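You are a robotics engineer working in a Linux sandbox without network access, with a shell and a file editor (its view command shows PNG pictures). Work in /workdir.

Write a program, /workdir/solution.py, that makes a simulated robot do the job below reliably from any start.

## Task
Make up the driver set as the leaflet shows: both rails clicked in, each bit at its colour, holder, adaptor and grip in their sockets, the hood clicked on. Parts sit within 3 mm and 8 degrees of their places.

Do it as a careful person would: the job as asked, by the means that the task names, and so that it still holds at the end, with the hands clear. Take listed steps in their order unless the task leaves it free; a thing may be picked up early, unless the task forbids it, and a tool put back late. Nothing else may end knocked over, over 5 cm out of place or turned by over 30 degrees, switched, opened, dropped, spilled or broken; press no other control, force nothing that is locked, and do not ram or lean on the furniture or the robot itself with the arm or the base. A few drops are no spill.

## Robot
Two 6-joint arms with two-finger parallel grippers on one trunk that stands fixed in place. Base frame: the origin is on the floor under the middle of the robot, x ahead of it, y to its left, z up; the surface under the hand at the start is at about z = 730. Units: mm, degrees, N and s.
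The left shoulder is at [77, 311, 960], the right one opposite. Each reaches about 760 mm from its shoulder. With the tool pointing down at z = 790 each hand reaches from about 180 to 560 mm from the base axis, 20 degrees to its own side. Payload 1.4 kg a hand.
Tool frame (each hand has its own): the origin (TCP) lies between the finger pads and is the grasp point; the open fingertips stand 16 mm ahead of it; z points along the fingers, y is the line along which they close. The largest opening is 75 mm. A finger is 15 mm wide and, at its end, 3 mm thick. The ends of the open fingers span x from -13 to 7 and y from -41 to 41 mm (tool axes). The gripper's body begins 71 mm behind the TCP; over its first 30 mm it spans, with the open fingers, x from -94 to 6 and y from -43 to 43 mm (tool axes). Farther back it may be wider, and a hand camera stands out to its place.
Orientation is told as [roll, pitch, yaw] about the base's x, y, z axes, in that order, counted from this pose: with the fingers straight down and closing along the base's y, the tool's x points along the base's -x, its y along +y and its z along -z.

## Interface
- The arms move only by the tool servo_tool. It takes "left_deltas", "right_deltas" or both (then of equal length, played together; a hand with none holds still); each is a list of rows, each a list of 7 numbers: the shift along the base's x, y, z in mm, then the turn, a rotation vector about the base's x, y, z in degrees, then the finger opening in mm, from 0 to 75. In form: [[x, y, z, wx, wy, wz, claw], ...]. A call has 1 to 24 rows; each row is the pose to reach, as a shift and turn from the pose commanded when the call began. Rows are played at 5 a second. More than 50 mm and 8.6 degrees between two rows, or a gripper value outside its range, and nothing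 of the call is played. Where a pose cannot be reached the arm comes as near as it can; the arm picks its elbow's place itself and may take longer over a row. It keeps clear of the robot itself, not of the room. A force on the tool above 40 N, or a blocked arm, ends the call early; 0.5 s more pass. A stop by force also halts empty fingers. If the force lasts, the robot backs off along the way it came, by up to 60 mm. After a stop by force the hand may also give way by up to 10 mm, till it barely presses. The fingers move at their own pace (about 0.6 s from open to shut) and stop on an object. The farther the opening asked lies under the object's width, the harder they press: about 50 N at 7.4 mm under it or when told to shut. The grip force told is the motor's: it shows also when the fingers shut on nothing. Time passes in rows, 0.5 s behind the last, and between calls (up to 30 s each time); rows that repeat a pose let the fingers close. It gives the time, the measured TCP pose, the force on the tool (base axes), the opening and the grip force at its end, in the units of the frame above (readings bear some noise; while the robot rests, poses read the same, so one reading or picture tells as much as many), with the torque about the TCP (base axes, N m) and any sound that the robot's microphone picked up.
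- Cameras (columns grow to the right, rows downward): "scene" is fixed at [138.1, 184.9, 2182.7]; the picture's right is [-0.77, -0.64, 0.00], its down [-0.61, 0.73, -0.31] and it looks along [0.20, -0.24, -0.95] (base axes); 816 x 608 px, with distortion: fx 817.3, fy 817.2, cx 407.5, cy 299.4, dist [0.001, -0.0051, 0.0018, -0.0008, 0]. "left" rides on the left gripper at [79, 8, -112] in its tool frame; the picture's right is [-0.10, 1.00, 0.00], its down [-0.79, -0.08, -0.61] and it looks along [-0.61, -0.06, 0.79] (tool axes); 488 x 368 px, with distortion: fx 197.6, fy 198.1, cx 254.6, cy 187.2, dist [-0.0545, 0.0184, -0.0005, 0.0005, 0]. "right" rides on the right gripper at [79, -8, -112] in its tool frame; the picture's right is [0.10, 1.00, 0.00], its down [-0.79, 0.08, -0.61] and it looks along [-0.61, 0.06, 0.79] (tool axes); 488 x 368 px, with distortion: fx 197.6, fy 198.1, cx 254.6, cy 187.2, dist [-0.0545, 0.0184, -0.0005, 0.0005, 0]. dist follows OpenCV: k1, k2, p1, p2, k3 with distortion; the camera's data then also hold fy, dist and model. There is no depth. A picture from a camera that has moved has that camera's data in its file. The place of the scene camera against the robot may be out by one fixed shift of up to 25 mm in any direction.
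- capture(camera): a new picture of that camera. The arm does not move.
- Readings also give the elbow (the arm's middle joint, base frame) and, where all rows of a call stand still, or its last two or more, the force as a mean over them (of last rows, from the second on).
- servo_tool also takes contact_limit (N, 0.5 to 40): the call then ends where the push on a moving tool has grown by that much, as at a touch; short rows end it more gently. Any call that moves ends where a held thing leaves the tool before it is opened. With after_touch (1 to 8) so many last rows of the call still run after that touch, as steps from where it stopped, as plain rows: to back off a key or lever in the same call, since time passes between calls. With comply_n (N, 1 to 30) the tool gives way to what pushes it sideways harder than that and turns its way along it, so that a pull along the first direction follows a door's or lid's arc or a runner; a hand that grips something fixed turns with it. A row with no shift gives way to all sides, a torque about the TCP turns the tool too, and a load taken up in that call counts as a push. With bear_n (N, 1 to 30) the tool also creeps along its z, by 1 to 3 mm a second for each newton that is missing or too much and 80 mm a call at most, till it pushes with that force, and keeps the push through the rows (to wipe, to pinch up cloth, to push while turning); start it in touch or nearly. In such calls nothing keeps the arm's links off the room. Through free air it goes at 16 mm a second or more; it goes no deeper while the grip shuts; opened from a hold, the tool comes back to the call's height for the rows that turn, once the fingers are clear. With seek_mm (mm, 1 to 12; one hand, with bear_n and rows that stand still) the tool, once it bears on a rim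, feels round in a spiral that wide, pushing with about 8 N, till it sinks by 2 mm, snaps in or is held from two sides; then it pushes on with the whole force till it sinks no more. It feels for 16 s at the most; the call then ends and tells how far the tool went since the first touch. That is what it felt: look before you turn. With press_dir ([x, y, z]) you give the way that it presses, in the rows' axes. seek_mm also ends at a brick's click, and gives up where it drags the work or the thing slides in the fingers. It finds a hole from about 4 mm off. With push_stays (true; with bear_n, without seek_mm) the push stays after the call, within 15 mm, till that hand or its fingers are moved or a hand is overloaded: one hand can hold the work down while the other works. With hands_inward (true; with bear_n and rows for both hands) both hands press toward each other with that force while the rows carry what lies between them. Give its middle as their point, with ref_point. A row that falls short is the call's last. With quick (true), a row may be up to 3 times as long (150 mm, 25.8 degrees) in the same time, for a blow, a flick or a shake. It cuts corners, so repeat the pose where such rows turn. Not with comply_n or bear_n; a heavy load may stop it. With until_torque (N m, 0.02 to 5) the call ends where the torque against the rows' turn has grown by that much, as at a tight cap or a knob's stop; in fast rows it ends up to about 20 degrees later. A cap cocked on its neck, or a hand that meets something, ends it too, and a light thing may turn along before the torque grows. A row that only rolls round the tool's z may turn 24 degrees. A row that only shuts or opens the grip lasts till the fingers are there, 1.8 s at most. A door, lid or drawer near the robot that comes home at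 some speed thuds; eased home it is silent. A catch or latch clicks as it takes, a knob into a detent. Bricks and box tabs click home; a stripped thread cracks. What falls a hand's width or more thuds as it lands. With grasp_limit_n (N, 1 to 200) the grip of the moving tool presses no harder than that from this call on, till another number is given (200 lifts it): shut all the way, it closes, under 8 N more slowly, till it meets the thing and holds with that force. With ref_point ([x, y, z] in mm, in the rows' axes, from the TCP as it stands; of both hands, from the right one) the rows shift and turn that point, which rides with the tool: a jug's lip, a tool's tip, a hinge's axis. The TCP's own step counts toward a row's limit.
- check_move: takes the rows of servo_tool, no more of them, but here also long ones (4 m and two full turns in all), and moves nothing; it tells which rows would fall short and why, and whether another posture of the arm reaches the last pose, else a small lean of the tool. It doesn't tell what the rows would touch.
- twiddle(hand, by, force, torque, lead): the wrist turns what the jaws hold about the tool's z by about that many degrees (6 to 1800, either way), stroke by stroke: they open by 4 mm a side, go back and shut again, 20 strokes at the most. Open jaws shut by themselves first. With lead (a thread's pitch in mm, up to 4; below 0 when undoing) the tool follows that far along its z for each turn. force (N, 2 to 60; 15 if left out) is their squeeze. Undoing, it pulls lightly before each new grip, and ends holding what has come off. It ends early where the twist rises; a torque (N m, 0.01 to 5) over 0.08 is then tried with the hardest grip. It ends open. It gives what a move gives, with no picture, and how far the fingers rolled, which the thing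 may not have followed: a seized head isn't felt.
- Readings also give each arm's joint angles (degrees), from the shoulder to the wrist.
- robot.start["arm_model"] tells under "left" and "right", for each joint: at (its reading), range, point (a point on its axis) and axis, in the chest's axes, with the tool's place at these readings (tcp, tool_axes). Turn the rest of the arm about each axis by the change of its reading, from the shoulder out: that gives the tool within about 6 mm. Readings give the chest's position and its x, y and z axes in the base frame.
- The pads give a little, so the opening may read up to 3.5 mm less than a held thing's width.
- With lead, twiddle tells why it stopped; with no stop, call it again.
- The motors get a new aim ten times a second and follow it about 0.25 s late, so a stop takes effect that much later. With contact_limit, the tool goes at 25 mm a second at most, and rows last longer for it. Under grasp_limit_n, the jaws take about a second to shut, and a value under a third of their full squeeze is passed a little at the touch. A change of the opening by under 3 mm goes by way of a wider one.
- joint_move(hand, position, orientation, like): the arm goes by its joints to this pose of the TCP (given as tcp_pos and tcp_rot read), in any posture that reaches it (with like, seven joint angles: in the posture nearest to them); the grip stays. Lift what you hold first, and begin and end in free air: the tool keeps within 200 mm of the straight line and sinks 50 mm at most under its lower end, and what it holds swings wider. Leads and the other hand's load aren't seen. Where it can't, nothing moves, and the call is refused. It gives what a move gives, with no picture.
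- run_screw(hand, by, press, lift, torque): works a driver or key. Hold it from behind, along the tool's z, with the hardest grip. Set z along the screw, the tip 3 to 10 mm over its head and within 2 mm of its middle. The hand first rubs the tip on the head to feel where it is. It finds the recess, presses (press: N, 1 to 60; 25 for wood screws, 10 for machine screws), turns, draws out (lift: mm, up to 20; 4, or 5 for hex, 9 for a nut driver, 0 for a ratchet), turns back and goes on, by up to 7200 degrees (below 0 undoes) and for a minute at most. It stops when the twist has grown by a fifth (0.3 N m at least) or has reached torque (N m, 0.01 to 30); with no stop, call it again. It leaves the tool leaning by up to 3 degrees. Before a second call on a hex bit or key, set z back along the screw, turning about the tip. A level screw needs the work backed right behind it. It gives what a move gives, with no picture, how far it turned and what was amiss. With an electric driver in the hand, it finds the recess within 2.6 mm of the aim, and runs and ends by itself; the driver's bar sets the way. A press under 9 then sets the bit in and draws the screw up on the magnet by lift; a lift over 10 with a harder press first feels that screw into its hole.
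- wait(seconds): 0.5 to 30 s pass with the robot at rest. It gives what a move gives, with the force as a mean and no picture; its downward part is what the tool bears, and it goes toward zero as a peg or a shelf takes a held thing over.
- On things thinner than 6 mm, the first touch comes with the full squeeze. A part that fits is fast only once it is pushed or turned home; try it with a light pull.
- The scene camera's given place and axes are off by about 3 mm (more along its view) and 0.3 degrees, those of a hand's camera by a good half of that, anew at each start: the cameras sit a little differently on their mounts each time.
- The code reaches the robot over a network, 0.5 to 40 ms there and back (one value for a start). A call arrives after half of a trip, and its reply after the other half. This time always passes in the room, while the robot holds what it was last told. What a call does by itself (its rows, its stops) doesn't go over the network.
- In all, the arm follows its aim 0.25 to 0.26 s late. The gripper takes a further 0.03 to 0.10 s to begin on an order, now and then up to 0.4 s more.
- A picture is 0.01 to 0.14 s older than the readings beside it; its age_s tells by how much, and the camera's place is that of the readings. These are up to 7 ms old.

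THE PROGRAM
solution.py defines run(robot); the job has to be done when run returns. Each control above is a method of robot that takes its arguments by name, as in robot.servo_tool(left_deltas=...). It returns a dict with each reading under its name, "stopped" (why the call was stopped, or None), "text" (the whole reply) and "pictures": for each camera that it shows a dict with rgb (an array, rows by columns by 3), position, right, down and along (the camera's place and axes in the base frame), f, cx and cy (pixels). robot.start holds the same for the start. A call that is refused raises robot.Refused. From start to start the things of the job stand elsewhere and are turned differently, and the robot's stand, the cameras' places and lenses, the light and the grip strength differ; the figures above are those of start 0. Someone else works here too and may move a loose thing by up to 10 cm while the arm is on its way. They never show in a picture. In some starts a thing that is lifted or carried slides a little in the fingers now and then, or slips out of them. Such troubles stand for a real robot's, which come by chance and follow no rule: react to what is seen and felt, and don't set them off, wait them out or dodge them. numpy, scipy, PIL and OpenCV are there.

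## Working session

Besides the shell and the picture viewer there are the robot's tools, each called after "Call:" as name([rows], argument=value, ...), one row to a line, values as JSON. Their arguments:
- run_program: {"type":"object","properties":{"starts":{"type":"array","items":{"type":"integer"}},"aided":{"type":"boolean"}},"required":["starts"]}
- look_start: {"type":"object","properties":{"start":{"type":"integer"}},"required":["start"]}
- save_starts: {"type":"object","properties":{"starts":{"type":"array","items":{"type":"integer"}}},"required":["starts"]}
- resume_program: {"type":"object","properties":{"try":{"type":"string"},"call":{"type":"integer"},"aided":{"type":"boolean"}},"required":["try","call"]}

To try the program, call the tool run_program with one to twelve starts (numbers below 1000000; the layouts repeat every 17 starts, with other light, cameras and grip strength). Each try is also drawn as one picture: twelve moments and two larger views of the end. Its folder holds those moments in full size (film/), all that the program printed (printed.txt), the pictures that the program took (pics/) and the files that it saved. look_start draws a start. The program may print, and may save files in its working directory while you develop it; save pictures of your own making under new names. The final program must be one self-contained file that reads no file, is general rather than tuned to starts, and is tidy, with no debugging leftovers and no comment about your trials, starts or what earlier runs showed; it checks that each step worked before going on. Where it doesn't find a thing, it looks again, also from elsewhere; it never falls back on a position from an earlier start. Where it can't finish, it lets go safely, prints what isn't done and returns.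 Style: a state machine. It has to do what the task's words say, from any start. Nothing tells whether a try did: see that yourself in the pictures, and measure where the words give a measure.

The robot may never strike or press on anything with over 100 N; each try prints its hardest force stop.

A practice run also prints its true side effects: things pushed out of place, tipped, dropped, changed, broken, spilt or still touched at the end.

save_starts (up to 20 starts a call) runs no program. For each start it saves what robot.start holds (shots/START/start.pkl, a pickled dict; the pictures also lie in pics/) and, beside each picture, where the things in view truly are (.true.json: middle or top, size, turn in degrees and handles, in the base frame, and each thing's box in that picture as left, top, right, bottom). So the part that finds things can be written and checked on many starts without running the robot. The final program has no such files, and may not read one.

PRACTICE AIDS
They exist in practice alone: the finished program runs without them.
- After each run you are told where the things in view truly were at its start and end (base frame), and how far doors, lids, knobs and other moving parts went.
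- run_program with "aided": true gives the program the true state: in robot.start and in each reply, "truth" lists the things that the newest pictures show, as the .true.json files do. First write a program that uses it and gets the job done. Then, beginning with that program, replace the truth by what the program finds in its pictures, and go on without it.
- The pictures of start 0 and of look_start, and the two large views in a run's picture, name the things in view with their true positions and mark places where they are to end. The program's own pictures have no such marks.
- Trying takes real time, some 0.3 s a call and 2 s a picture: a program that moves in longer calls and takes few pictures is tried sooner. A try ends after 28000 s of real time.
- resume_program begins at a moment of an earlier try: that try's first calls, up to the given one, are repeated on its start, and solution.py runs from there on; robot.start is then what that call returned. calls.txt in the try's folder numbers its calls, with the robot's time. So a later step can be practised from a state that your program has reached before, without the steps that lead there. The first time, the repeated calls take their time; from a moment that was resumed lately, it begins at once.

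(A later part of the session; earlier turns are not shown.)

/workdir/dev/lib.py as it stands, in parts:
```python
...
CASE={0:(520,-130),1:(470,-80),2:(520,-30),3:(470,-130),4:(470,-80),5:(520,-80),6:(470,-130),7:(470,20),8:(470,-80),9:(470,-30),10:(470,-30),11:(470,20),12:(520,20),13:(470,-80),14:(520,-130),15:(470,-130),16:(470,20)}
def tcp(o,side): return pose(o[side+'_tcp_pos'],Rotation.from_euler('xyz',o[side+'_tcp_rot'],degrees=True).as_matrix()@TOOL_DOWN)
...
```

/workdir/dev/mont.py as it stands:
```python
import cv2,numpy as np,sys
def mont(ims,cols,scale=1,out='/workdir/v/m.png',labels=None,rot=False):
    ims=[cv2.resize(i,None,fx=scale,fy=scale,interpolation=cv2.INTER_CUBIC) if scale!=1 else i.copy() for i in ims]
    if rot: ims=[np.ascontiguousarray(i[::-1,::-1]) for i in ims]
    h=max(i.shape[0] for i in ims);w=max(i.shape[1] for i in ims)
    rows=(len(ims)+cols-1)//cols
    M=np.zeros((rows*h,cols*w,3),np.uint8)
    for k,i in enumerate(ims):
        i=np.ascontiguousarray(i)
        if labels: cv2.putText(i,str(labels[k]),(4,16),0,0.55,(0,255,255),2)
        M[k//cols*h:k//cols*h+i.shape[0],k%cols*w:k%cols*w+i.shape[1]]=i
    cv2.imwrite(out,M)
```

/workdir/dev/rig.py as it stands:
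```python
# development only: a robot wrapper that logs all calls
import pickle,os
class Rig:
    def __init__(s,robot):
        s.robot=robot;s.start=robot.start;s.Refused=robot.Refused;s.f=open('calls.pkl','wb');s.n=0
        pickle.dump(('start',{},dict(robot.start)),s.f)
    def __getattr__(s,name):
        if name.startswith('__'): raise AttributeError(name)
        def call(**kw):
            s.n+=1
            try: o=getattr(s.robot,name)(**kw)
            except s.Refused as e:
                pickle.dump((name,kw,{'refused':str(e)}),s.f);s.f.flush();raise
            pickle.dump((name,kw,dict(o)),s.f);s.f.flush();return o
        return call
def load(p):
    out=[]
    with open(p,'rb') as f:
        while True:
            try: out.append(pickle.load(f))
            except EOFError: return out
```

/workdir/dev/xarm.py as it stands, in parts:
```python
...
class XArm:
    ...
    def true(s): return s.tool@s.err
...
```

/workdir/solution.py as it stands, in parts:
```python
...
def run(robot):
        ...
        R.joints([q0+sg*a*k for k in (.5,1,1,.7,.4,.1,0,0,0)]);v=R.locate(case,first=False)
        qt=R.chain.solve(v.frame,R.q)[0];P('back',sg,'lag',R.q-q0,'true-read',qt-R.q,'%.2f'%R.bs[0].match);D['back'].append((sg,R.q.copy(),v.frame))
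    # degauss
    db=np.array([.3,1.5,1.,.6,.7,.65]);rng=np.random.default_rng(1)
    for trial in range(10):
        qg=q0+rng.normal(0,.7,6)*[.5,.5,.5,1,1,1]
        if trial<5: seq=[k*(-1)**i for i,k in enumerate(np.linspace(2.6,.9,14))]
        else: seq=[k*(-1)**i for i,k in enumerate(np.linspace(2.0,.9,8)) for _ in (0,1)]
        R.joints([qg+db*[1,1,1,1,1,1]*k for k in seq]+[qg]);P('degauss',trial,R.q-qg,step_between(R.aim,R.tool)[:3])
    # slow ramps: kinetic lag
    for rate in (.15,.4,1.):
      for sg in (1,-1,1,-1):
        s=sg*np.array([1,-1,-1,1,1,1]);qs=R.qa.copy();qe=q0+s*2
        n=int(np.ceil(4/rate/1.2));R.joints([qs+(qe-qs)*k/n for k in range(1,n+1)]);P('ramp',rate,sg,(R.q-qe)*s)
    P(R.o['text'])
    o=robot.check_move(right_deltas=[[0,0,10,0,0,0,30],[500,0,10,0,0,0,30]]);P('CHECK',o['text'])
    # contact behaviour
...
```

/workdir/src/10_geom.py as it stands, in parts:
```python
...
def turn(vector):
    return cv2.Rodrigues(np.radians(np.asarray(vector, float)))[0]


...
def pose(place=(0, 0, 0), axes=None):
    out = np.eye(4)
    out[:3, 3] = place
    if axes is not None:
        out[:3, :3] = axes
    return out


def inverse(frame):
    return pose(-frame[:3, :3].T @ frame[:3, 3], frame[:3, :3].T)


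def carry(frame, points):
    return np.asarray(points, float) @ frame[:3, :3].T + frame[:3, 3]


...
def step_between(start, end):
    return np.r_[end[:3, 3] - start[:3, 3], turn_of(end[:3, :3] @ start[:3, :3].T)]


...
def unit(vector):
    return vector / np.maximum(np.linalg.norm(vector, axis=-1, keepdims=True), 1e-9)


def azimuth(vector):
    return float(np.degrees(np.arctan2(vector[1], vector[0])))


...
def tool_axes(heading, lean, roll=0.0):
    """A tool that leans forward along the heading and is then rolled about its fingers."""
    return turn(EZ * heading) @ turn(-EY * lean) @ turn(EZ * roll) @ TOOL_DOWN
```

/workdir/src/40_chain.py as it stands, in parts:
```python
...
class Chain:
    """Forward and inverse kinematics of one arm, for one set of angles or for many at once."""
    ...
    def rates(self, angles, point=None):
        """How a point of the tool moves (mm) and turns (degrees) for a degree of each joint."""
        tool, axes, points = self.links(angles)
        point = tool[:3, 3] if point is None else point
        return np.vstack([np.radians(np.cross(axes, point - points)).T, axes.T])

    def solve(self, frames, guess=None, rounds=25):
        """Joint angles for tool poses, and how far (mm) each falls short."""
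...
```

```bash
cd /workdir; cat runs/004_start1/out.txt runs/004_start9/out.txt; sed -i 's/db\*\[1,1,1,1,1,1\]\*k/db*[1,1,-1,-1,1,1]*k/' solution.py; python3 - <<'EOF'
import sys;sys.path.insert(0,'/workdir/dev')
from xarm import *
st=pickle.load(open('shots/1/start.pkl','rb'))
C=Chain(st,'right');q,_=C.solve(pose((450,-100,815),tool_axes(25,20)));print(q);print(C.rates(q))
C=Chain(st,'left');q,_=C.solve(pose((450,100,815),tool_axes(-25,20)));print(q);print(C.rates(q))
EOF
```

```text
back [1 1 1 1 1 1] lag [0.22 1.61 0.64 0.98 0.6  0.44] true-read [-1.26  1.21 -1.51  2.88 -2.28 -1.11] 0.86
back [-1 -1 -1 -1 -1 -1] lag [-0.26 -1.14 -0.26 -0.91 -0.57 -0.64] true-read [-1.58  0.73 -0.87  2.2  -2.4  -1.35] 0.87
back [ 1 -1  1 -1  1 -1] lag [ 0.24 -1.11  0.9  -0.78  0.57 -0.72] true-read [-1.27  0.77 -0.94  2.29 -2.23 -1.32] 0.87
back [-1  1 -1  1 -1  1] lag [-0.42  1.49 -0.42  0.61 -0.67  0.29] true-read [-1.53  0.98 -1.11  2.47 -2.31 -1.11] 0.85
back [ 1  1 -1 -1  1  1] lag [ 0.26  1.53 -1.02 -0.48  0.73  0.62] true-read [-1.26  0.92 -0.95  2.21 -2.23 -1.19] 0.87
back [-1 -1  1  1 -1 -1] lag [-0.25 -1.1   0.71  0.87 -0.54 -0.61] true-read [-1.57  0.77 -0.98  2.33 -2.39 -1.33] 0.86
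back [1 1 1 1 1 1] lag [0.22 1.6  0.92 0.51 0.58 0.35] true-read [-1.26  1.2  -1.54  2.92 -2.3  -1.13] 0.86
back [1 1 1 1 1 1] lag [0.49 1.8  0.86 0.85 0.51 0.71] true-read [ 0.56  0.77 -1.02  0.58  1.12 -2.58] 0.88
back [-1 -1 -1 -1 -1 -1] lag [-0.4  -1.38 -0.64 -0.6  -0.9  -0.68] true-read [ 0.4   0.1  -0.05 -0.38  1.29 -2.57] 0.89
back [ 1 -1  1 -1  1 -1] lag [ 0.33 -1.29  0.89 -0.53  0.62 -0.57] true-read [ 0.75  0.11 -0.08 -0.37  1.49 -2.62] 0.89
back [-1  1 -1  1 -1  1] lag [-0.41  1.66 -0.48  0.54 -0.71  0.74] true-read [ 0.34  0.39 -0.29 -0.19  1.2  -2.52] 0.88
back [ 1  1 -1 -1  1  1] lag [ 0.31  1.64 -0.53 -0.73  0.5   0.69] true-read [ 0.73  0.42 -0.34 -0.2   1.46 -2.43] 0.91
back [-1 -1  1  1 -1 -1] lag [-0.45 -1.26  0.94  0.79 -1.15 -0.78] true-read [ 0.39  0.12 -0.1  -0.28  1.3  -2.6 ] 0.87
back [1 1 1 1 1 1] lag [0.31 1.76 0.72 0.9  0.35 0.45] true-read [ 0.61  0.76 -0.93  0.52  1.22 -2.5 ] 0.86
[27.26 35.92 95.75 28.35 90.77  2.1 ]
[[-3.49 -2.25 -5.57 -3.74  1.33 -0.32]
 [ 6.81 -1.16 -2.87 -1.92 -2.58  0.7 ]
 [ 0.   -7.3  -4.6  -0.71  0.01  0.  ]
 [ 0.   -0.46 -0.46 -0.46 -0.84  0.31]
 [ 0.    0.89  0.89  0.89 -0.43  0.14]
 [ 1.    0.   -0.    0.   -0.34 -0.94]]
[27.2  35.82 95.91 28.28 90.76  2.08]
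[[-3.49 -2.25 -5.57 -3.74  1.32 -0.33]
 [-6.8   1.16  2.87  1.92  2.58 -0.7 ]
 [-0.   -7.3  -4.6  -0.71  0.01 -0.  ]
 [ 0.    0.46  0.46  0.46  0.84 -0.31]
 [ 0.    0.89  0.89  0.89 -0.43  0.14]
 [-1.   -0.    0.   -0.    0.34  0.94]]
```

```bash
cd /workdir; sed -i 's/db\*\[1,1,-1,-1,1,1\]\*k/db*[1,1,-1,1,1,1]*k/; s/^    for sg in (\[1,1,1,1,1,1\].*$/    for sg in ():/' solution.py; grep -n "for sg in\|db\*" solution.py
```

```text
14:    for sg in ():
24:        R.joints([qg+db*[1,1,-1,1,1,1]*k for k in seq]+[qg]);P('degauss',trial,R.q-qg,step_between(R.aim,R.tool)[:3])
27:      for sg in (1,-1,1,-1):
```

Call:
run_program(starts=[1], aided=true)

```text
start 1: the program ran to its end; ended at 93 s after 38 calls; force stops 0; side effects: none; picture: runs/005_start1/film.png
truly, at the start (base frame, mm): red collar bit middle [510.0, 180.0, 765.0], turned -90.0 degrees; orange collar bit middle [450.0, 140.0, 765.0], turned -90.0 degrees; yellow collar bit middle [510.0, 100.0, 765.0], turned -90.0 degrees; green collar bit middle [450.0, 220.0, 765.0], turned -90.0 degrees; blue collar bit middle [450.0, 100.0, 765.0], turned -90.0 degrees; purple collar bit middle [510.0, 140.0, 765.0], turned -90.0 degrees; pink collar bit middle [450.0, 180.0, 765.0], turned -90.0 degrees; white collar bit middle [510.0, 220.0, 765.0], turned -90.0 degrees; silver bit holder middle [435.0, -315.0, 767.0], turned -90.0 degrees; gold socket adaptor middle [356.0, -278.0, 752.0], turned -84.0 degrees; stubby grip middle [412.0, -364.0, 765.0], turned 132.0 degrees; bit rail middle [645.0, -58.0, 747.0], turned 115.0 degrees; bit rail middle [594.0, -197.0, 747.0], turned 99.0 degrees; clear hood middle [530.0, -335.0, 770.0], turned -90.0 degrees; driver case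 middle [470.0, -80.0, 749.0], turned -90.0 degrees; driver set board middle [510.0, -80.0, 742.0], turned -90.0 degrees
truly, at the end (base frame, mm): red collar bit middle [510.0, 180.0, 765.0], turned -90.0 degrees; orange collar bit middle [450.0, 140.0, 765.0], turned -90.0 degrees; yellow collar bit middle [510.0, 100.0, 765.0], turned -90.0 degrees; green collar bit middle [450.0, 220.0, 765.0], turned -90.0 degrees; blue collar bit middle [450.0, 100.0, 765.0], turned -90.0 degrees; purple collar bit middle [510.0, 140.0, 765.0], turned -90.0 degrees; pink collar bit middle [450.0, 180.0, 765.0], turned -90.0 degrees; white collar bit middle [510.0, 220.0, 765.0], turned -90.0 degrees; silver bit holder middle [435.0, -315.0, 767.0], turned -90.0 degrees; gold socket adaptor middle [356.0, -278.0, 752.0], turned -84.0 degrees; stubby grip middle [412.0, -364.0, 765.0], turned 132.0 degrees; bit rail middle [645.0, -58.0, 747.0], turned 115.0 degrees; bit rail middle [594.0, -197.0, 747.0], turned 99.0 degrees; clear hood middle [530.0, -335.0, 770.0], turned -90.0 degrees; driver case middle [470.0, -80.0, 749.0], turned -90.0 degrees; driver set board middle [510.0, -80.0, 742.0], turned -90.0 degrees
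```

```bash
cd /workdir; cat runs/005_start1/out.txt
```

```text
degauss 0 [0.12 0.12 0.39 0.14 0.18 0.01] [-3.12 -1.2  -2.74]
degauss 1 [ 0.1   0.38  0.51 -0.42  0.11 -0.17] [-2.31 -0.84 -4.79]
degauss 2 [ 0.15  0.36  0.35 -0.09  0.17  0.02] [-2.7  -0.67 -4.1 ]
degauss 3 [ 0.09  0.38 -0.12  0.36  0.02 -0.31] [-1.72 -0.44 -2.51]
degauss 4 [ 0.06  0.73 -0.17  0.36  0.09 -0.05] [-2.13 -0.88 -4.86]
degauss 5 [ 0.01  0.43 -0.12  0.21  0.01 -0.12] [-1.02 -0.61 -2.67]
degauss 6 [ 0.04  0.21  0.6  -0.08  0.1  -0.21] [-3.42 -1.9  -4.19]
degauss 7 [-0.03  0.71 -0.01 -0.    0.01 -0.07] [-1.42 -1.07 -5.13]
degauss 8 [ 0.03  0.17 -0.23  0.32 -0.04  0.01] [-0.47  0.13 -0.43]
degauss 9 [-0.06  0.6  -0.48  0.12 -0.05 -0.11] [ 1.07  0.08 -2.28]
ramp 0.15 1 [-0.34 -1.67 -0.78 -0.58 -0.69 -0.63]
ramp 0.15 -1 [-0.26 -1.03 -0.78 -0.79 -0.69 -0.65]
ramp 0.15 1 [-0.25 -1.58 -1.11 -0.72 -0.77 -0.83]
ramp 0.15 -1 [-0.39 -1.22 -0.71 -0.72 -0.91 -0.68]
ramp 0.4 1 [-0.26 -1.84 -0.63 -0.71 -0.8  -0.93]
ramp 0.4 -1 [-0.21 -1.27 -0.36 -0.6  -0.64 -0.51]
ramp 0.4 1 [-0.17 -1.59 -0.86 -0.78 -0.62 -0.48]
ramp 0.4 -1 [-0.12 -1.24 -0.32 -0.54 -0.52 -0.43]
ramp 1.0 1 [-0.31 -1.79 -0.59 -0.73 -1.01 -0.98]
ramp 1.0 -1 [-0.21 -1.32 -0.33 -0.82 -0.97 -0.89]
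ramp 1.0 1 [-0.13 -1.91 -0.52 -0.67 -0.85 -0.81]
ramp 1.0 -1 [-0.19 -1.28 -0.4  -0.75 -0.7  -0.96]
t: 75.6
left_tcp_pos: [354.0, 176.4, 953.2]
left_tcp_rot: [0.2, -0.2, -0.4]
left_contact_force: [-1.1, 0.0, 0.1]
left_moment: [0.06, 0.03, -0.01]
left_opening: 75.0
left_finger_force: 0.0
left_joint angles: [20.2, 19.4, 0.0, 87.9, 72.6, 90.2, 19.8]
left_elbow: [161.0, 263.1, 1208.9]
right_tcp_pos: [448.7, -112.7, 803.4]
right_tcp_rot: [0.9, -18.9, 24.3]
right_contact_force: [0.0, 0.8, 2.3]
right_moment: [-0.09, 0.0, -0.04]
right_opening: 29.8
right_finger_force: 0.0
right_joint angles: [25.4, 36.5, 0.0, 97.4, 27.2, 89.5, 1.1]
right_elbow: [220.1, -223.9, 1172.0]
right joints allow a turn about the tool's z of: [120.0, -120.0]
chest position: [0.0, -0.2, 960.1]
chest axes: [[1.0, 0.0, 0.0], [0.0, 1.0, 0.0], [0.0, 0.0, 1.0]]
CHECK right hand would fall short: row 2 (row 2: the arm can't take that pose from this posture; short by 357.0 mm and 0.0 degrees; no clear posture reaches the last pose from here)
before [400.6 -95.5 797.5] [ 398. -100.  790.] [-0.6  0.6  1.8]
CONTACT t: 80.3
left_tcp_pos: [354.0, 176.4, 953.2]
left_tcp_rot: [0.2, -0.2, -0.4]
left_contact_force: [-0.2, 0.5, 0.5]
left_moment: [0.02, -0.04, -0.02]
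left_opening: 75.0
left_finger_force: 0.1
left_joint angles: [20.2, 19.4, 0.0, 87.9, 72.6, 90.2, 19.8]
left_elbow: [161.0, 263.1, 1208.9]
right_tcp_pos: [400.8, -94.4, 759.2]
right_tcp_rot: [0.6, -11.0, 29.9]
right_contact_force: [-0.5, 0.4, 1.0]
right_moment: [-0.02, -0.02, 0.03]
right_opening: 0.0
right_finger_force: 43.7
right_joint angles: [30.8, 41.7, 0.0, 99.6, 27.7, 89.6, 0.9]
right_elbow: [228.0, -200.0, 1157.0]
right joints allow a turn about the tool's z of: [120.0, -120.0]
chest position: [0.0, -0.2, 960.1]
chest axes: [[1.0, 0.0, 0.0001], [0.0, 1.0, 0.0], [-0.0001, 0.0, 1.0]]
stopped in row 11 (right hand): the force on the tool changed by as much as was asked; the commanded pose now lies on the row's line, as far along as the tool got [30.86 41.71 99.61 27.68 89.58  0.92]
still [400.8 -94.4 759.2] [-0.1  0.1  0.9]
up40 [ -5.6   -4.   -13.4   -0.85   1.47   0.  ] [-0.09  1.61  0.76 -0.67 -0.04 -0.08]
up20 [ 1.7   0.5   5.6   0.1  -0.17  0.  ] [-0.06 -0.52 -0.6   0.92 -0.01 -0.06]
JM 0.7000000000000028 t: 85.2
left_tcp_pos: [354.0, 176.4, 953.2]
left_tcp_rot: [0.2, -0.2, -0.4]
left_contact_force: [0.7, 0.0, 0.6]
left_moment: [0.01, 0.0, -0.01]
left_opening: 75.0
left_finger_force: 0.0
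left_joint angles: [20.2, 19.4, 0.0, 87.9, 72.6, 90.2, 19.8]
left_elbow: [161.0, 263.1, 1208.9]
right_tcp_pos: [398.4, -96.6, 785.4]
right_tcp_rot: [0.5, -10.2, 29.9]
right_contact_force: [2.5, 1.7, -1.9]
right_moment: [0.04, -0.01, 0.01]
right_opening: 0.0
right_finger_force: 44.2
right_joint angles: [30.7, 38.4, 0.0, 98.3, 33.1, 89.7, 0.9]
right_elbow: [218.1, -205.9, 1166.9]
chest position: [0.0, -0.2, 960.1]
chest axes: [[1.0, 0.0, 0.0], [0.0, 1.0, 0.0], [0.0, 0.0, 1.0]] [ 0.4   3.4  -4.6   0.53  0.07 -0.01]
down [ 2.6   4.9  10.9   0.98 -0.71 -0.01] [ 0.2  -1.35 -0.57  0.81 -0.43  0.3 ]
BEAR t: 89.3
left_tcp_pos: [354.0, 176.4, 953.2]
left_tcp_rot: [0.2, -0.2, -0.4]
left_contact_force: [-0.1, -0.2, 0.3]
left_mean force: [-0.1, 0.09, -0.03]
left_moment: [0.0, 0.01, 0.03]
left_opening: 75.0
left_finger_force: 0.1
left_joint angles: [20.2, 19.4, 0.0, 87.9, 72.6, 90.2, 19.8]
left_elbow: [161.0, 263.1, 1208.9]
right_tcp_pos: [400.7, -95.2, 757.8]
right_tcp_rot: [0.5, -11.0, 29.8]
right_contact_force: [-2.4, -1.8, 10.2]
right_mean force: [-0.59, -0.2, 4.84]
right_moment: [-0.07, 0.12, -0.03]
right_opening: 0.0
right_finger_force: 43.6
right_joint angles: [30.8, 41.8, 0.0, 99.9, 27.4, 89.7, 0.9]
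right_elbow: [228.1, -200.0, 1156.9]
right joints allow a turn about the tool's z of: [120.0, -120.0]
chest position: [-0.1, -0.2, 960.1]
chest axes: [[1.0, 0.0, 0.0001], [0.0, 1.0, 0.0], [-0.0001, 0.0, 1.0]] [  0.1   -0.1  -23.1   -0.05   0.09  -0.1 ]
up40 [ -7.8   -4.6  -31.9   -1.08   1.69   0.08] [ 0.04  3.77  1.99 -3.76  0.06 -0.06]
up20 [ -2.4   -1.6  -13.7   -0.2    0.35   0.1 ] [-0.02  1.53  1.03 -2.16 -0.03 -0.12]
```

```bash
cd /workdir
cat > dev/t7.py <<'EOF'
from lib import *
def truth(s):
    T={}
    out=[]
    for c in('scene','left','right'):
        t=json.load(open(f'/workdir/shots/{s}/pics/000_{c}.true.json'))
        t=t if isinstance(t,list) else t.get('things',t)
        for x in t:
            if not any(y['name']==x['name'] and y['centre']==x['centre'] for y in out if 'centre' in y) and 'centre' in x: out.append(x)
    return out
def feas(C,T):
    q,e=C.solve(np.array(T),rounds=40);return (e<.5)&(q[:,2]>28)&(np.abs(q[:,5])<113)&(np.abs(q[:,3])<84)&(q[:,4]>8)&(q[:,4]<172),q
if __name__=='__main__':
  for s in range(17):
    st=pickle.load(open(f'/workdir/shots/{s}/start.pkl','rb'));CH={c:Chain(st,c) for c in('left','right')}
    cx,cy=CASE[s];line=[]
    things=[x for x in truth(s) if x['name'] in('bit rail','clear hood')]
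    things+=[dict(name='P+',centre=[cx+7,cy+47,752],yaw=90),dict(name='P-',centre=[cx+7,cy-47,752],yaw=90),dict(name='Hhood',centre=[cx-5,cy,775],yaw=90)]
    for x in things:
        hood='hood' in x['name'];res=[]
        for c in CH:
            T=[];K=[]
            for flip in(0,180):
              for u in((-40,0,40) if hood else (-20,0,20)):
                for lean in(-10,0,10,20,30,40,50):
                  for tilt in(0,10,-10,20,-20,30,-30,40,-40,50,-50,60,-60):
                    A=turn(EZ*(x['yaw']+flip));R=A@turn(EX*tilt)@turn(-EY*lean)@TOOL_DOWN
                    T.append(pose(np.array(x['centre'])+A[:,0]*u+EZ*(15 if hood else 10),R));K.append((abs(tilt),abs(lean),abs(u)))
            ok,q=feas(CH[c],T)
            res.append(c[0]+':'+(('%d/%d/%d'%min(k for k,o in zip(K,ok) if o)) if ok.any() else '-'))
        line.append('%s(%d,%d,%d%s) %s'%(x['name'][-4:],*x['centre'][:2],x['yaw'],'T' if x.get('tilt') else '',' '.join(res)))
    print(s,' | '.join(line))
EOF
python3 dev/t7.py
```

```text
0 rail(679,-61,165) l:20/50/20 r:0/50/20 | rail(694,-204,148) l:- r:0/50/0 | hood(657,-386,-97) l:- r:20/0/0 | P+(527,-83,90) l:0/40/0 r:0/0/0 | P-(527,-177,90) l:10/50/0 r:0/0/0 | hood(515,-130,90) l:0/40/40 r:0/0/0
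1 rail(645,-58,115) l:10/50/20 r:30/0/0 | rail(594,-197,99) l:40/50/20 r:10/0/0 | hood(530,-335,-90) l:- r:0/0/0 | P+(477,-33,90) l:0/10/20 r:0/0/0 | P-(477,-127,90) l:0/30/20 r:0/0/0 | hood(465,-80,90) l:0/20/40 r:0/0/0
2 rail(663,7,-8) l:0/50/0 r:10/50/0 | rail(622,-50,-19) l:0/40/20 r:0/40/0 | hood(561,-298,-73) l:- r:0/0/0 | P+(527,17,90) l:0/10/20 r:0/30/0 | P-(527,-77,90) l:0/40/0 r:0/0/0 | hood(515,-30,90) l:0/20/40 r:0/0/40
3 rail(573,-48,-105) l:20/0/0 r:0/30/0 | rail(627,-194,-168) l:60/40/20 r:0/20/20 | hood(578,-400,150) l:- r:0/10/40 | P+(477,-83,90) l:0/20/20 r:0/0/0 | P-(477,-177,90) l:0/40/20 r:0/0/0 | hood(465,-130,90) l:0/30/40 r:0/0/0
4 rail(570,-20,-90) l:0/50/0 r:0/40/0 | rail(639,-223,40) l:- r:0/30/0 | hood(503,-445,83) l:- r:0/0/0 | P+(477,-33,90) l:0/10/20 r:0/0/0 | P-(477,-127,90) l:0/30/20 r:0/0/0 | hood(465,-80,90) l:0/20/40 r:0/0/0
5 rail(674,-15,30) l:30/40/20 r:0/50/0 | rail(667,-236,-88) l:- r:20/0/0 | hood(576,-318,-105) l:- r:0/0/0 | P+(527,-33,90) l:0/30/0 r:0/10/0 | P-(527,-127,90) l:0/50/0 r:0/0/0 | hood(515,-80,90) l:0/30/40 r:0/0/0
6 rail(599,26,125) l:0/30/20 r:30/0/0 | rail(596,-180,165) l:30/50/20 r:0/20/0 | hood(530,-385,-90) l:- r:0/0/0 | P+(477,-83,90) l:0/20/20 r:0/0/0 | P-(477,-177,90) l:0/40/20 r:0/0/0 | hood(465,-130,90) l:0/30/40 r:0/0/0
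7 rail(644,75,66) l:30/0/0 r:10/50/20 | rail(620,-106,58) l:50/0/0 r:0/30/0 | hood(587,-283,-46) l:- r:0/10/40 | P+(477,67,90) l:0/0/0 r:0/20/0 | P-(477,-27,90) l:0/10/20 r:0/0/0 | hood(465,20,90) l:0/0/0 r:0/0/40
8 rail(673,-21,-92T) l:30/50/20 r:30/10/20 | rail(605,-118,-56) l:0/50/20 r:10/0/0 | hood(530,-335,-90) l:- r:0/0/0 | P+(477,-33,90) l:0/10/20 r:0/0/0 | P-(477,-127,90) l:0/30/20 r:0/0/0 | hood(465,-80,90) l:0/20/40 r:0/0/0
9 rail(614,68,159) l:0/30/0 r:20/40/20 | rail(618,-46,7) l:0/50/20 r:0/30/20 | hood(559,-312,-70) l:- r:0/0/0 | P+(477,17,90) l:0/0/0 r:0/10/0 | P-(477,-77,90) l:0/20/20 r:0/0/0 | hood(465,-30,90) l:0/0/40 r:0/0/0
10 rail(638,40,0) l:0/40/0 r:0/50/20 | rail(619,-193,94) l:50/50/20 r:10/0/0 | hood(596,-338,2) l:- r:0/10/40 | P+(477,17,90) l:0/0/0 r:0/10/0 | P-(477,-77,90) l:0/20/20 r:0/0/0 | hood(465,-30,90) l:0/0/40 r:0/0/0
11 rail(572,124,-131) l:0/0/0 r:0/40/20 | rail(593,-62,-22) l:0/40/0 r:0/30/0 | hood(556,-258,-48) l:- r:0/0/0 | P+(477,67,90) l:0/0/0 r:0/20/0 | P-(477,-27,90) l:0/10/20 r:0/0/0 | hood(465,20,90) l:0/0/0 r:0/0/40
12 rail(689,104,-113) l:40/0/0 r:50/50/20 | rail(686,-68,32) l:50/0/20 r:0/40/20 | hood(637,-237,179) l:- r:0/20/40 | P+(527,67,90) l:0/0/0 r:0/40/0 | P-(527,-27,90) l:0/30/0 r:0/10/20 | hood(515,20,90) l:0/10/40 r:0/20/40
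13 rail(578,41,-84) l:0/30/20 r:10/40/20 | rail(589,-127,-54) l:0/50/0 r:0/40/0 | hood(542,-310,80) l:60/50/40 r:0/0/0 | P+(477,-33,90) l:0/10/20 r:0/0/0 | P-(477,-127,90) l:0/30/20 r:0/0/0 | hood(465,-80,90) l:0/20/40 r:0/0/0
14 rail(728,-113,-99T) l:- r:40/0/20 | rail(591,-157,-91) l:30/40/20 r:0/10/20 | hood(609,-332,-14) l:- r:0/10/40 | P+(527,-83,90) l:0/40/0 r:0/0/0 | P-(527,-177,90) l:10/50/0 r:0/0/0 | hood(515,-130,90) l:0/40/40 r:0/0/0
15 rail(643,-64,-132) l:40/0/0 r:0/40/0 | rail(663,-157,104T) l:60/50/20 r:30/0/0 | hood(596,-366,66) l:- r:0/0/40 | P+(477,-83,90) l:0/20/20 r:0/0/0 | P-(477,-177,90) l:0/40/20 r:0/0/0 | hood(465,-130,90) l:0/30/40 r:0/0/0
16 rail(630,47,-61) l:0/40/0 r:40/0/0 | rail(585,-111,129) l:0/40/20 r:0/40/0 | hood(590,-268,84) l:60/50/40 r:0/0/0 | P+(477,67,90) l:0/0/0 r:0/20/0 | P-(477,-27,90) l:0/10/20 r:0/0/0 | hood(465,20,90) l:0/0/0 r:0/0/40
```

```bash
cd /workdir; python3 - <<'EOF'
import sys;sys.path.insert(0,'/workdir/dev')
from lib import *
for s in (1,4,8):
    D=pickle.load(open(f'runs/003_start{s}/fric.pkl','rb'));q0=D[18][0];sg=np.array([1,-1,-1,1,1,1])
    print(s)
    A=np.array([(d[1]-q0)*sg for d in D]);c=np.array([(d[0]-q0)[0] for d in D])
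    np.set_printoptions(linewidth=250)
    print('cmd',' '.join('%5.2f'%x for x in c))
    for j in range(6): print('J%d '%(j+1),' '.join('%5.2f'%x for x in A[:,j]))
EOF
```

```text
1
cmd  0.50  1.00  1.50  2.00  2.50  3.00  3.10  3.20  3.30  3.40  3.50  3.50  3.00  2.50  2.00  1.50  1.00  0.50  0.00 -0.10 -0.20 -0.30 -0.40 -0.50 -1.00 -1.00  0.00  1.00  1.50  2.00  2.20  2.40
J1   0.03  0.87  1.31  1.74  2.24  2.71  2.70  2.92  2.94  3.06  3.20  3.23  3.05  2.75  2.36  1.70  1.37  0.96  0.32  0.28  0.17  0.14 -0.10 -0.21 -0.80 -0.81 -0.33  0.70  1.34  1.88  1.93  2.11
J2   1.29  1.31  1.31  1.32  1.43  1.35  1.44  1.43  1.47  1.54  1.79  1.76  1.77  1.71  1.75  1.80  1.69  1.63  1.46  1.15  1.09  0.76  0.84  0.79  0.08  0.03  0.15  0.30  0.18  0.42  0.42  0.86
J3  -0.24 -0.00  0.67  1.33  1.39  2.60  2.50  2.56  2.91  2.91  3.04  3.11  3.07  3.08  2.40  1.65  1.72  1.47  0.23  0.38  0.38  0.42  0.21  0.22 -0.14 -0.32 -0.36 -0.31  0.72  0.60  1.31  1.37
J4   0.55  0.62  1.01  1.50  1.68  2.67  2.54  2.71  3.02  3.19  3.28  3.32  3.29  3.12  2.48  1.84  1.77  1.44  0.51  0.65  0.49  0.49  0.26  0.22 -0.17 -0.49 -0.52 -0.01  0.83  0.96  1.48  1.70
J5   0.35  0.61  1.04  1.40  1.81  2.33  2.33  2.61  2.66  2.66  2.83  2.94  2.81  2.68  2.68  2.11  1.64  1.35  0.88  0.86  0.68  0.50  0.42  0.28 -0.50 -0.64 -0.51  0.04  0.86  1.37  1.57  1.74
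J6  -0.16  0.53  0.85  1.25  1.53  2.33  2.32  2.53  2.63  2.66  2.78  2.81  2.74  2.64  2.65  2.22  1.55  1.07  0.67  0.63  0.43  0.50  0.28  0.17 -0.56 -0.66 -0.59  0.10  0.97  1.30  1.53  1.70
4
cmd  0.50  1.00  1.50  2.00  2.50  3.00  3.10  3.20  3.30  3.40  3.50  3.50  3.00  2.50  2.00  1.50  1.00  0.50  0.00 -0.10 -0.20 -0.30 -0.40 -0.50 -1.00 -1.00  0.00  1.00  1.50  2.00  2.20  2.40
J1   0.37  0.93  1.22  1.76  2.16  2.72  2.74  2.74  2.92  2.96  3.06  3.11  2.92  2.73  2.26  1.88  1.24  0.83  0.41  0.31  0.17 -0.04 -0.09 -0.09 -0.70 -0.75 -0.36  0.84  1.19  1.53  1.67  2.13
J2   0.82  0.85  0.84  0.87  0.93  1.35  1.47  1.52  1.55  1.50  1.56  1.72  1.71  1.69  1.60  1.62  1.53  1.54  0.98  1.01  1.00  0.72  0.63  0.63  0.05 -0.03 -0.01  0.03  0.05  0.30  0.48  0.51
J3  -0.64  0.15  0.57  0.94  1.65  1.84  1.88  2.47  2.49  2.60  3.00  3.05  3.00  2.67  2.81  2.22  1.62  0.75  0.75  0.63  0.56  0.62  0.56  0.55 -0.05 -0.12  0.02  0.16  0.90  0.93  1.25  1.66
J4   0.19  0.41  0.83  1.35  1.84  2.08  2.25  2.59  2.67  2.84  3.10  3.11  3.06  2.79  2.73  2.23  1.52  0.73  0.75  0.56  0.38  0.45  0.40  0.38 -0.10 -0.24 -0.09  0.20  0.97  1.26  1.67  1.93
J5   0.46  0.60  0.80  1.25  1.51  2.05  2.16  2.21  2.52  2.53  2.55  2.71  2.68  2.55  2.51  2.29  1.73  1.37  0.94  0.87  0.82  0.54  0.42  0.42  0.06 -0.26 -0.09  0.32  0.77  1.02  1.11  1.61
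J6   0.73  0.78  1.04  1.46  1.83  2.16  2.17  2.27  2.80  2.85  2.85  2.98  2.89  2.81  2.46  1.93  1.52  1.14  0.85  0.65  0.53  0.33  0.29  0.29 -0.38 -0.71 -0.53  0.32  0.75  1.44  1.66  1.91
8
cmd  0.50  1.00  1.50  2.00  2.50  3.00  3.10  3.20  3.30  3.40  3.50  3.50  3.00  2.50  2.00  1.50  1.00  0.50  0.00 -0.10 -0.20 -0.30 -0.40 -0.50 -1.00 -1.00  0.00  1.00  1.50  2.00  2.20  2.40
J1  -0.14  0.41  0.94  1.59  2.20  2.41  2.75  2.78  2.92  3.08  3.08  3.09  3.04  2.74  2.30  2.07  1.46  0.93  0.46  0.40  0.17  0.12 -0.01 -0.11 -0.74 -0.72 -0.41  0.77  1.16  1.47  1.65  1.92
J2   0.75  0.80  0.80  0.88  0.91  0.90  0.97  1.13  1.29  1.29  1.82  1.82  1.72  1.67  1.75  1.73  1.67  1.52  1.17  1.12  0.95  0.99  0.98  0.53  0.30  0.25  0.26  0.35  0.34  0.37  0.49  0.50
J3  -0.11  0.27  0.48  0.93  1.80  2.44  2.59  2.53  2.62  3.42  3.21  3.24  3.35  3.28  2.80  1.78  1.80  1.17  0.62  0.61  0.64  0.17 -0.11  0.01 -0.50 -0.49 -0.36 -0.37  0.64  0.88  1.28  1.75
J4  -0.26  0.27  0.49  0.84  1.77  2.43  2.68  2.68  2.85  3.36  3.18  3.21  3.31  3.19  2.47  1.82  1.64  1.23  0.61  0.45  0.49  0.26 -0.13 -0.06 -0.60 -0.64 -0.41 -0.01  0.90  1.28  1.62  1.91
J5   0.07  0.12  0.61  1.18  1.66  2.08  2.46  2.48  2.73  2.85  2.81  2.82  2.79  2.66  2.56  2.45  1.78  1.24  0.90  0.74  0.45  0.43  0.35  0.14 -0.14 -0.17 -0.17  0.26  0.86  1.07  1.34  1.60
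J6  -0.13  0.28  0.78  1.20  1.68  2.25  2.47  2.50  2.63  2.86  2.94  2.95  2.90  2.82  2.77  2.57  1.63  1.33  0.98  0.83  0.61  0.58  0.36  0.36 -0.13 -0.21 -0.20  0.16  1.00  1.28  1.46  1.61
```

```bash
cd /workdir; cp src/40_chain.py dev/chain_old.py; cat > src/40_chain.py <<'EOF'


# ---------------------------------------------------------------------------------------------
# Kinematics
# ---------------------------------------------------------------------------------------------

JOINTS = [0, 1, 3, 4, 5, 6]                 # the readings that belong to real joints
STRAIGHT = 14.0                             # the elbow's angle when the arm is stretched


def wrapped(angle):
    return (angle + 180) % 360 - 180


class Chain:
    """Kinematics of one arm: a swivel, three parallel joints and two wrist joints whose axes meet."""

    def __init__(self, start, side):
        model = start["arm_model"][side]
        chest = pose(start["chest position"], Rotation.from_matrix(np.array(start["chest axes"]).T).as_matrix())
        self.zero = np.array(model["at"])[JOINTS]
        self.low, self.high = np.array(model["range"])[JOINTS].T
        self.points = carry(chest, np.array(model["point"])[JOINTS])
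        self.axes = unit(np.array(model["axis"])[JOINTS] @ chest[:3, :3].T)
        self.crosses = np.array([np.cross(np.eye(3), axis) for axis in self.axes])
        self.tool = chest @ pose(model["tcp"], Rotation.from_matrix(np.array(model["tool_axes"]).T).as_matrix())
        self.shoulder = self.points[0]

        self.plain = np.r_[self.zero[:4], 90.0, self.zero[5]]
        tool, axes, points = self.links(self.plain)
        wrist = points[5] + axes[5] * ((points[4] - points[5]) @ axes[5])
        self.wrist = carry(inverse(tool), wrist)
        self.outward = np.cross(axes[1], EZ)
        self.bones = np.diff((np.vstack([self.shoulder, points[1:4], wrist]) @ np.c_[self.outward, EZ]) @ [1, 1j])
        self.gimbal = Rotation.from_matrix(np.c_[axes[4], axes[1], np.cross(axes[4], axes[1])]).as_matrix()
        self.from_gimbal = tool[:3, :3].T @ self.gimbal
        self.senses = np.sign([axes[0, 2], axes[5] @ self.gimbal[:, 2]])

    def links(self, angles):
        """The tool's pose, and each joint's axis and a point on it."""
        bend = np.radians(np.asarray(angles, float) - self.zero)[..., None, None]
        steps = np.zeros(bend.shape[:-2] + (4, 4))
        steps[..., :3, :3] = (np.eye(3) + np.sin(bend) * self.crosses
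                              + (1 - np.cos(bend)) * (self.crosses @ self.crosses))
        steps[..., :3, 3] = self.points - np.einsum("...jab,jb->...ja", steps[..., :3, :3], self.points)
        steps[..., 3, 3] = 1
        for k in range(1, 6):
            steps[..., k, :, :] = steps[..., k - 1, :, :] @ steps[..., k, :, :]
        axes = np.einsum("...jab,jb->...ja", steps[..., :3, :3], self.axes)
        points = np.einsum("...jab,jb->...ja", steps[..., :3, :3], self.points) + steps[..., :3, 3]
        return steps[..., 5, :, :] @ self.tool, axes, points

    def forward(self, angles):
        return self.links(angles)[0]

    def rates(self, angles, point=None):
        """How a point of the tool moves (mm) and turns (degrees) for a degree of each joint."""
        tool, axes, points = self.links(angles)
        point = tool[:3, 3] if point is None else point
        return np.vstack([np.radians(np.cross(axes, point - points)).T, axes.T])

    def solve(self, frames):
        """Joint angles for tool poses, and the room that is left: mm of reach or twice the degrees to a limit."""
        frames = np.asarray(frames, float)
        flat = frames.reshape(-1, 4, 4)
        wrist = flat[:, :3, :3] @ self.wrist + flat[:, :3, 3] - self.shoulder
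        swing = np.arctan2(wrist[:, 1], wrist[:, 0]) - np.radians(azimuth(self.outward))
        back = Rotation.from_rotvec(-swing[:, None] * EZ).as_matrix()
        rest = self.gimbal.T @ back @ flat[:, :3, :3] @ self.from_gimbal
        pitch = np.arctan2(rest[:, 0, 2], rest[:, 2, 2])
        side, roll = -np.arcsin(np.clip(rest[:, 1, 2], -1, 1)), np.arctan2(rest[:, 1, 0], rest[:, 1, 1])
        stub, upper, fore, hand = self.bones
        span = np.hypot(wrist[:, 0], wrist[:, 1]) + 1j * wrist[:, 2] - stub - hand * np.exp(-1j * pitch)
        fold = np.arccos(np.clip((abs(span) ** 2 - abs(upper) ** 2 - abs(fore) ** 2) / abs(2 * upper * fore), -1, 1))
        lift = np.angle(span) - np.angle(abs(upper) + abs(fore) * np.exp(-1j * fold))
        first, second = np.angle(upper) - lift, np.angle(fore) - (lift - fold)
        bends = np.c_[swing * self.senses[0], first, second - first, pitch - second, side, roll * self.senses[1]]
        angles = wrapped(self.plain + np.degrees(bends))
        room = np.minimum(abs(upper) + abs(fore) - abs(span),
                          2 * np.minimum(angles - self.low, self.high - angles).min(1))
        return angles.reshape(frames.shape[:-2] + (6,)), room.reshape(frames.shape[:-2])
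EOF
python3 - <<'EOF'
import sys;sys.path.insert(0,'/workdir/dev')
from lib import *
rng=np.random.default_rng(0)
for s in (0,1,5,13):
  st=pickle.load(open(f'shots/{s}/start.pkl','rb'))
  for c in('left','right'):
    C=Chain(st,c);q=rng.uniform([-60,0,25,-60,30,-110],[60,70,130,80,150,110],(20000,6));T=C.forward(q)
    t=time.time();q2,room=C.solve(T);t=time.time()-t;T2=C.forward(q2)
    print(s,c,np.percentile(np.abs(q2-q),99,axis=0),np.percentile(np.abs(T2-T)[:,:3,3],99),'%.3f'%t,step_between(C.forward(C.zero),tcp(st,c)),C.wrist,np.abs(C.bones))
EOF
```

```text
0 left [0.02 0.06 0.11 0.05 0.01 0.02] 0.07963989600771816 0.015 [ 0.1   0.03  0.    0.02  0.01 -0.01] [ -44.05   -0.08 -166.35] [ 45.54 264.01 252.23  74.01]
0 right [0.01 0.01 0.01 0.02 0.01 0.01] 0.03254327925732014 0.014 [ 0.09  0.    0.    0.05 -0.02 -0.  ] [ -44.05   -0.02 -166.37] [ 45.52 264.05 252.19  73.95]
1 left [0.01 0.02 0.05 0.03 0.01 0.01] 0.04090934123455895 0.013 [ 0.23  0.04 -0.2   0.02 -0.02 -0.03] [ -44.01   -0.05 -166.29] [ 45.54 263.99 252.22  73.97]
1 right [0.01 0.02 0.03 0.01 0.01 0.01] 0.03618170602809244 0.016 [ 0.05  0.12  0.    0.   -0.04 -0.05] [ -44.04   -0.06 -166.26] [ 45.55 263.99 252.26  74.03]
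5 left [0.01 0.02 0.04 0.03 0.01 0.02] 0.0410046490345576 0.015 [ 0.02 -0.15  0.1   0.01  0.02 -0.05] [ -44.     -0.02 -166.25] [ 45.55 264.   252.25  73.99]
5 right [0.01 0.05 0.11 0.05 0.01 0.01] 0.07288458804209202 0.014 [-0.05  0.12 -0.1   0.01 -0.03  0.03] [ -44.04   -0.01 -166.29] [ 45.5  264.06 252.21  73.97]
13 left [0.   0.   0.01 0.01 0.01 0.01] 0.022928850898895233 0.016 [ 0.   -0.1   0.   -0.01  0.01 -0.02] [ -44.04    0.05 -166.33] [ 45.5 264.  252.2  74. ]
13 right [0.01 0.01 0.03 0.02 0.   0.01] 0.030264983201291215 0.011 [-0.2   0.1   0.    0.03  0.03  0.03] [ -44.02    0.08 -166.29] [ 45.52 264.05 252.15  74.08]
```

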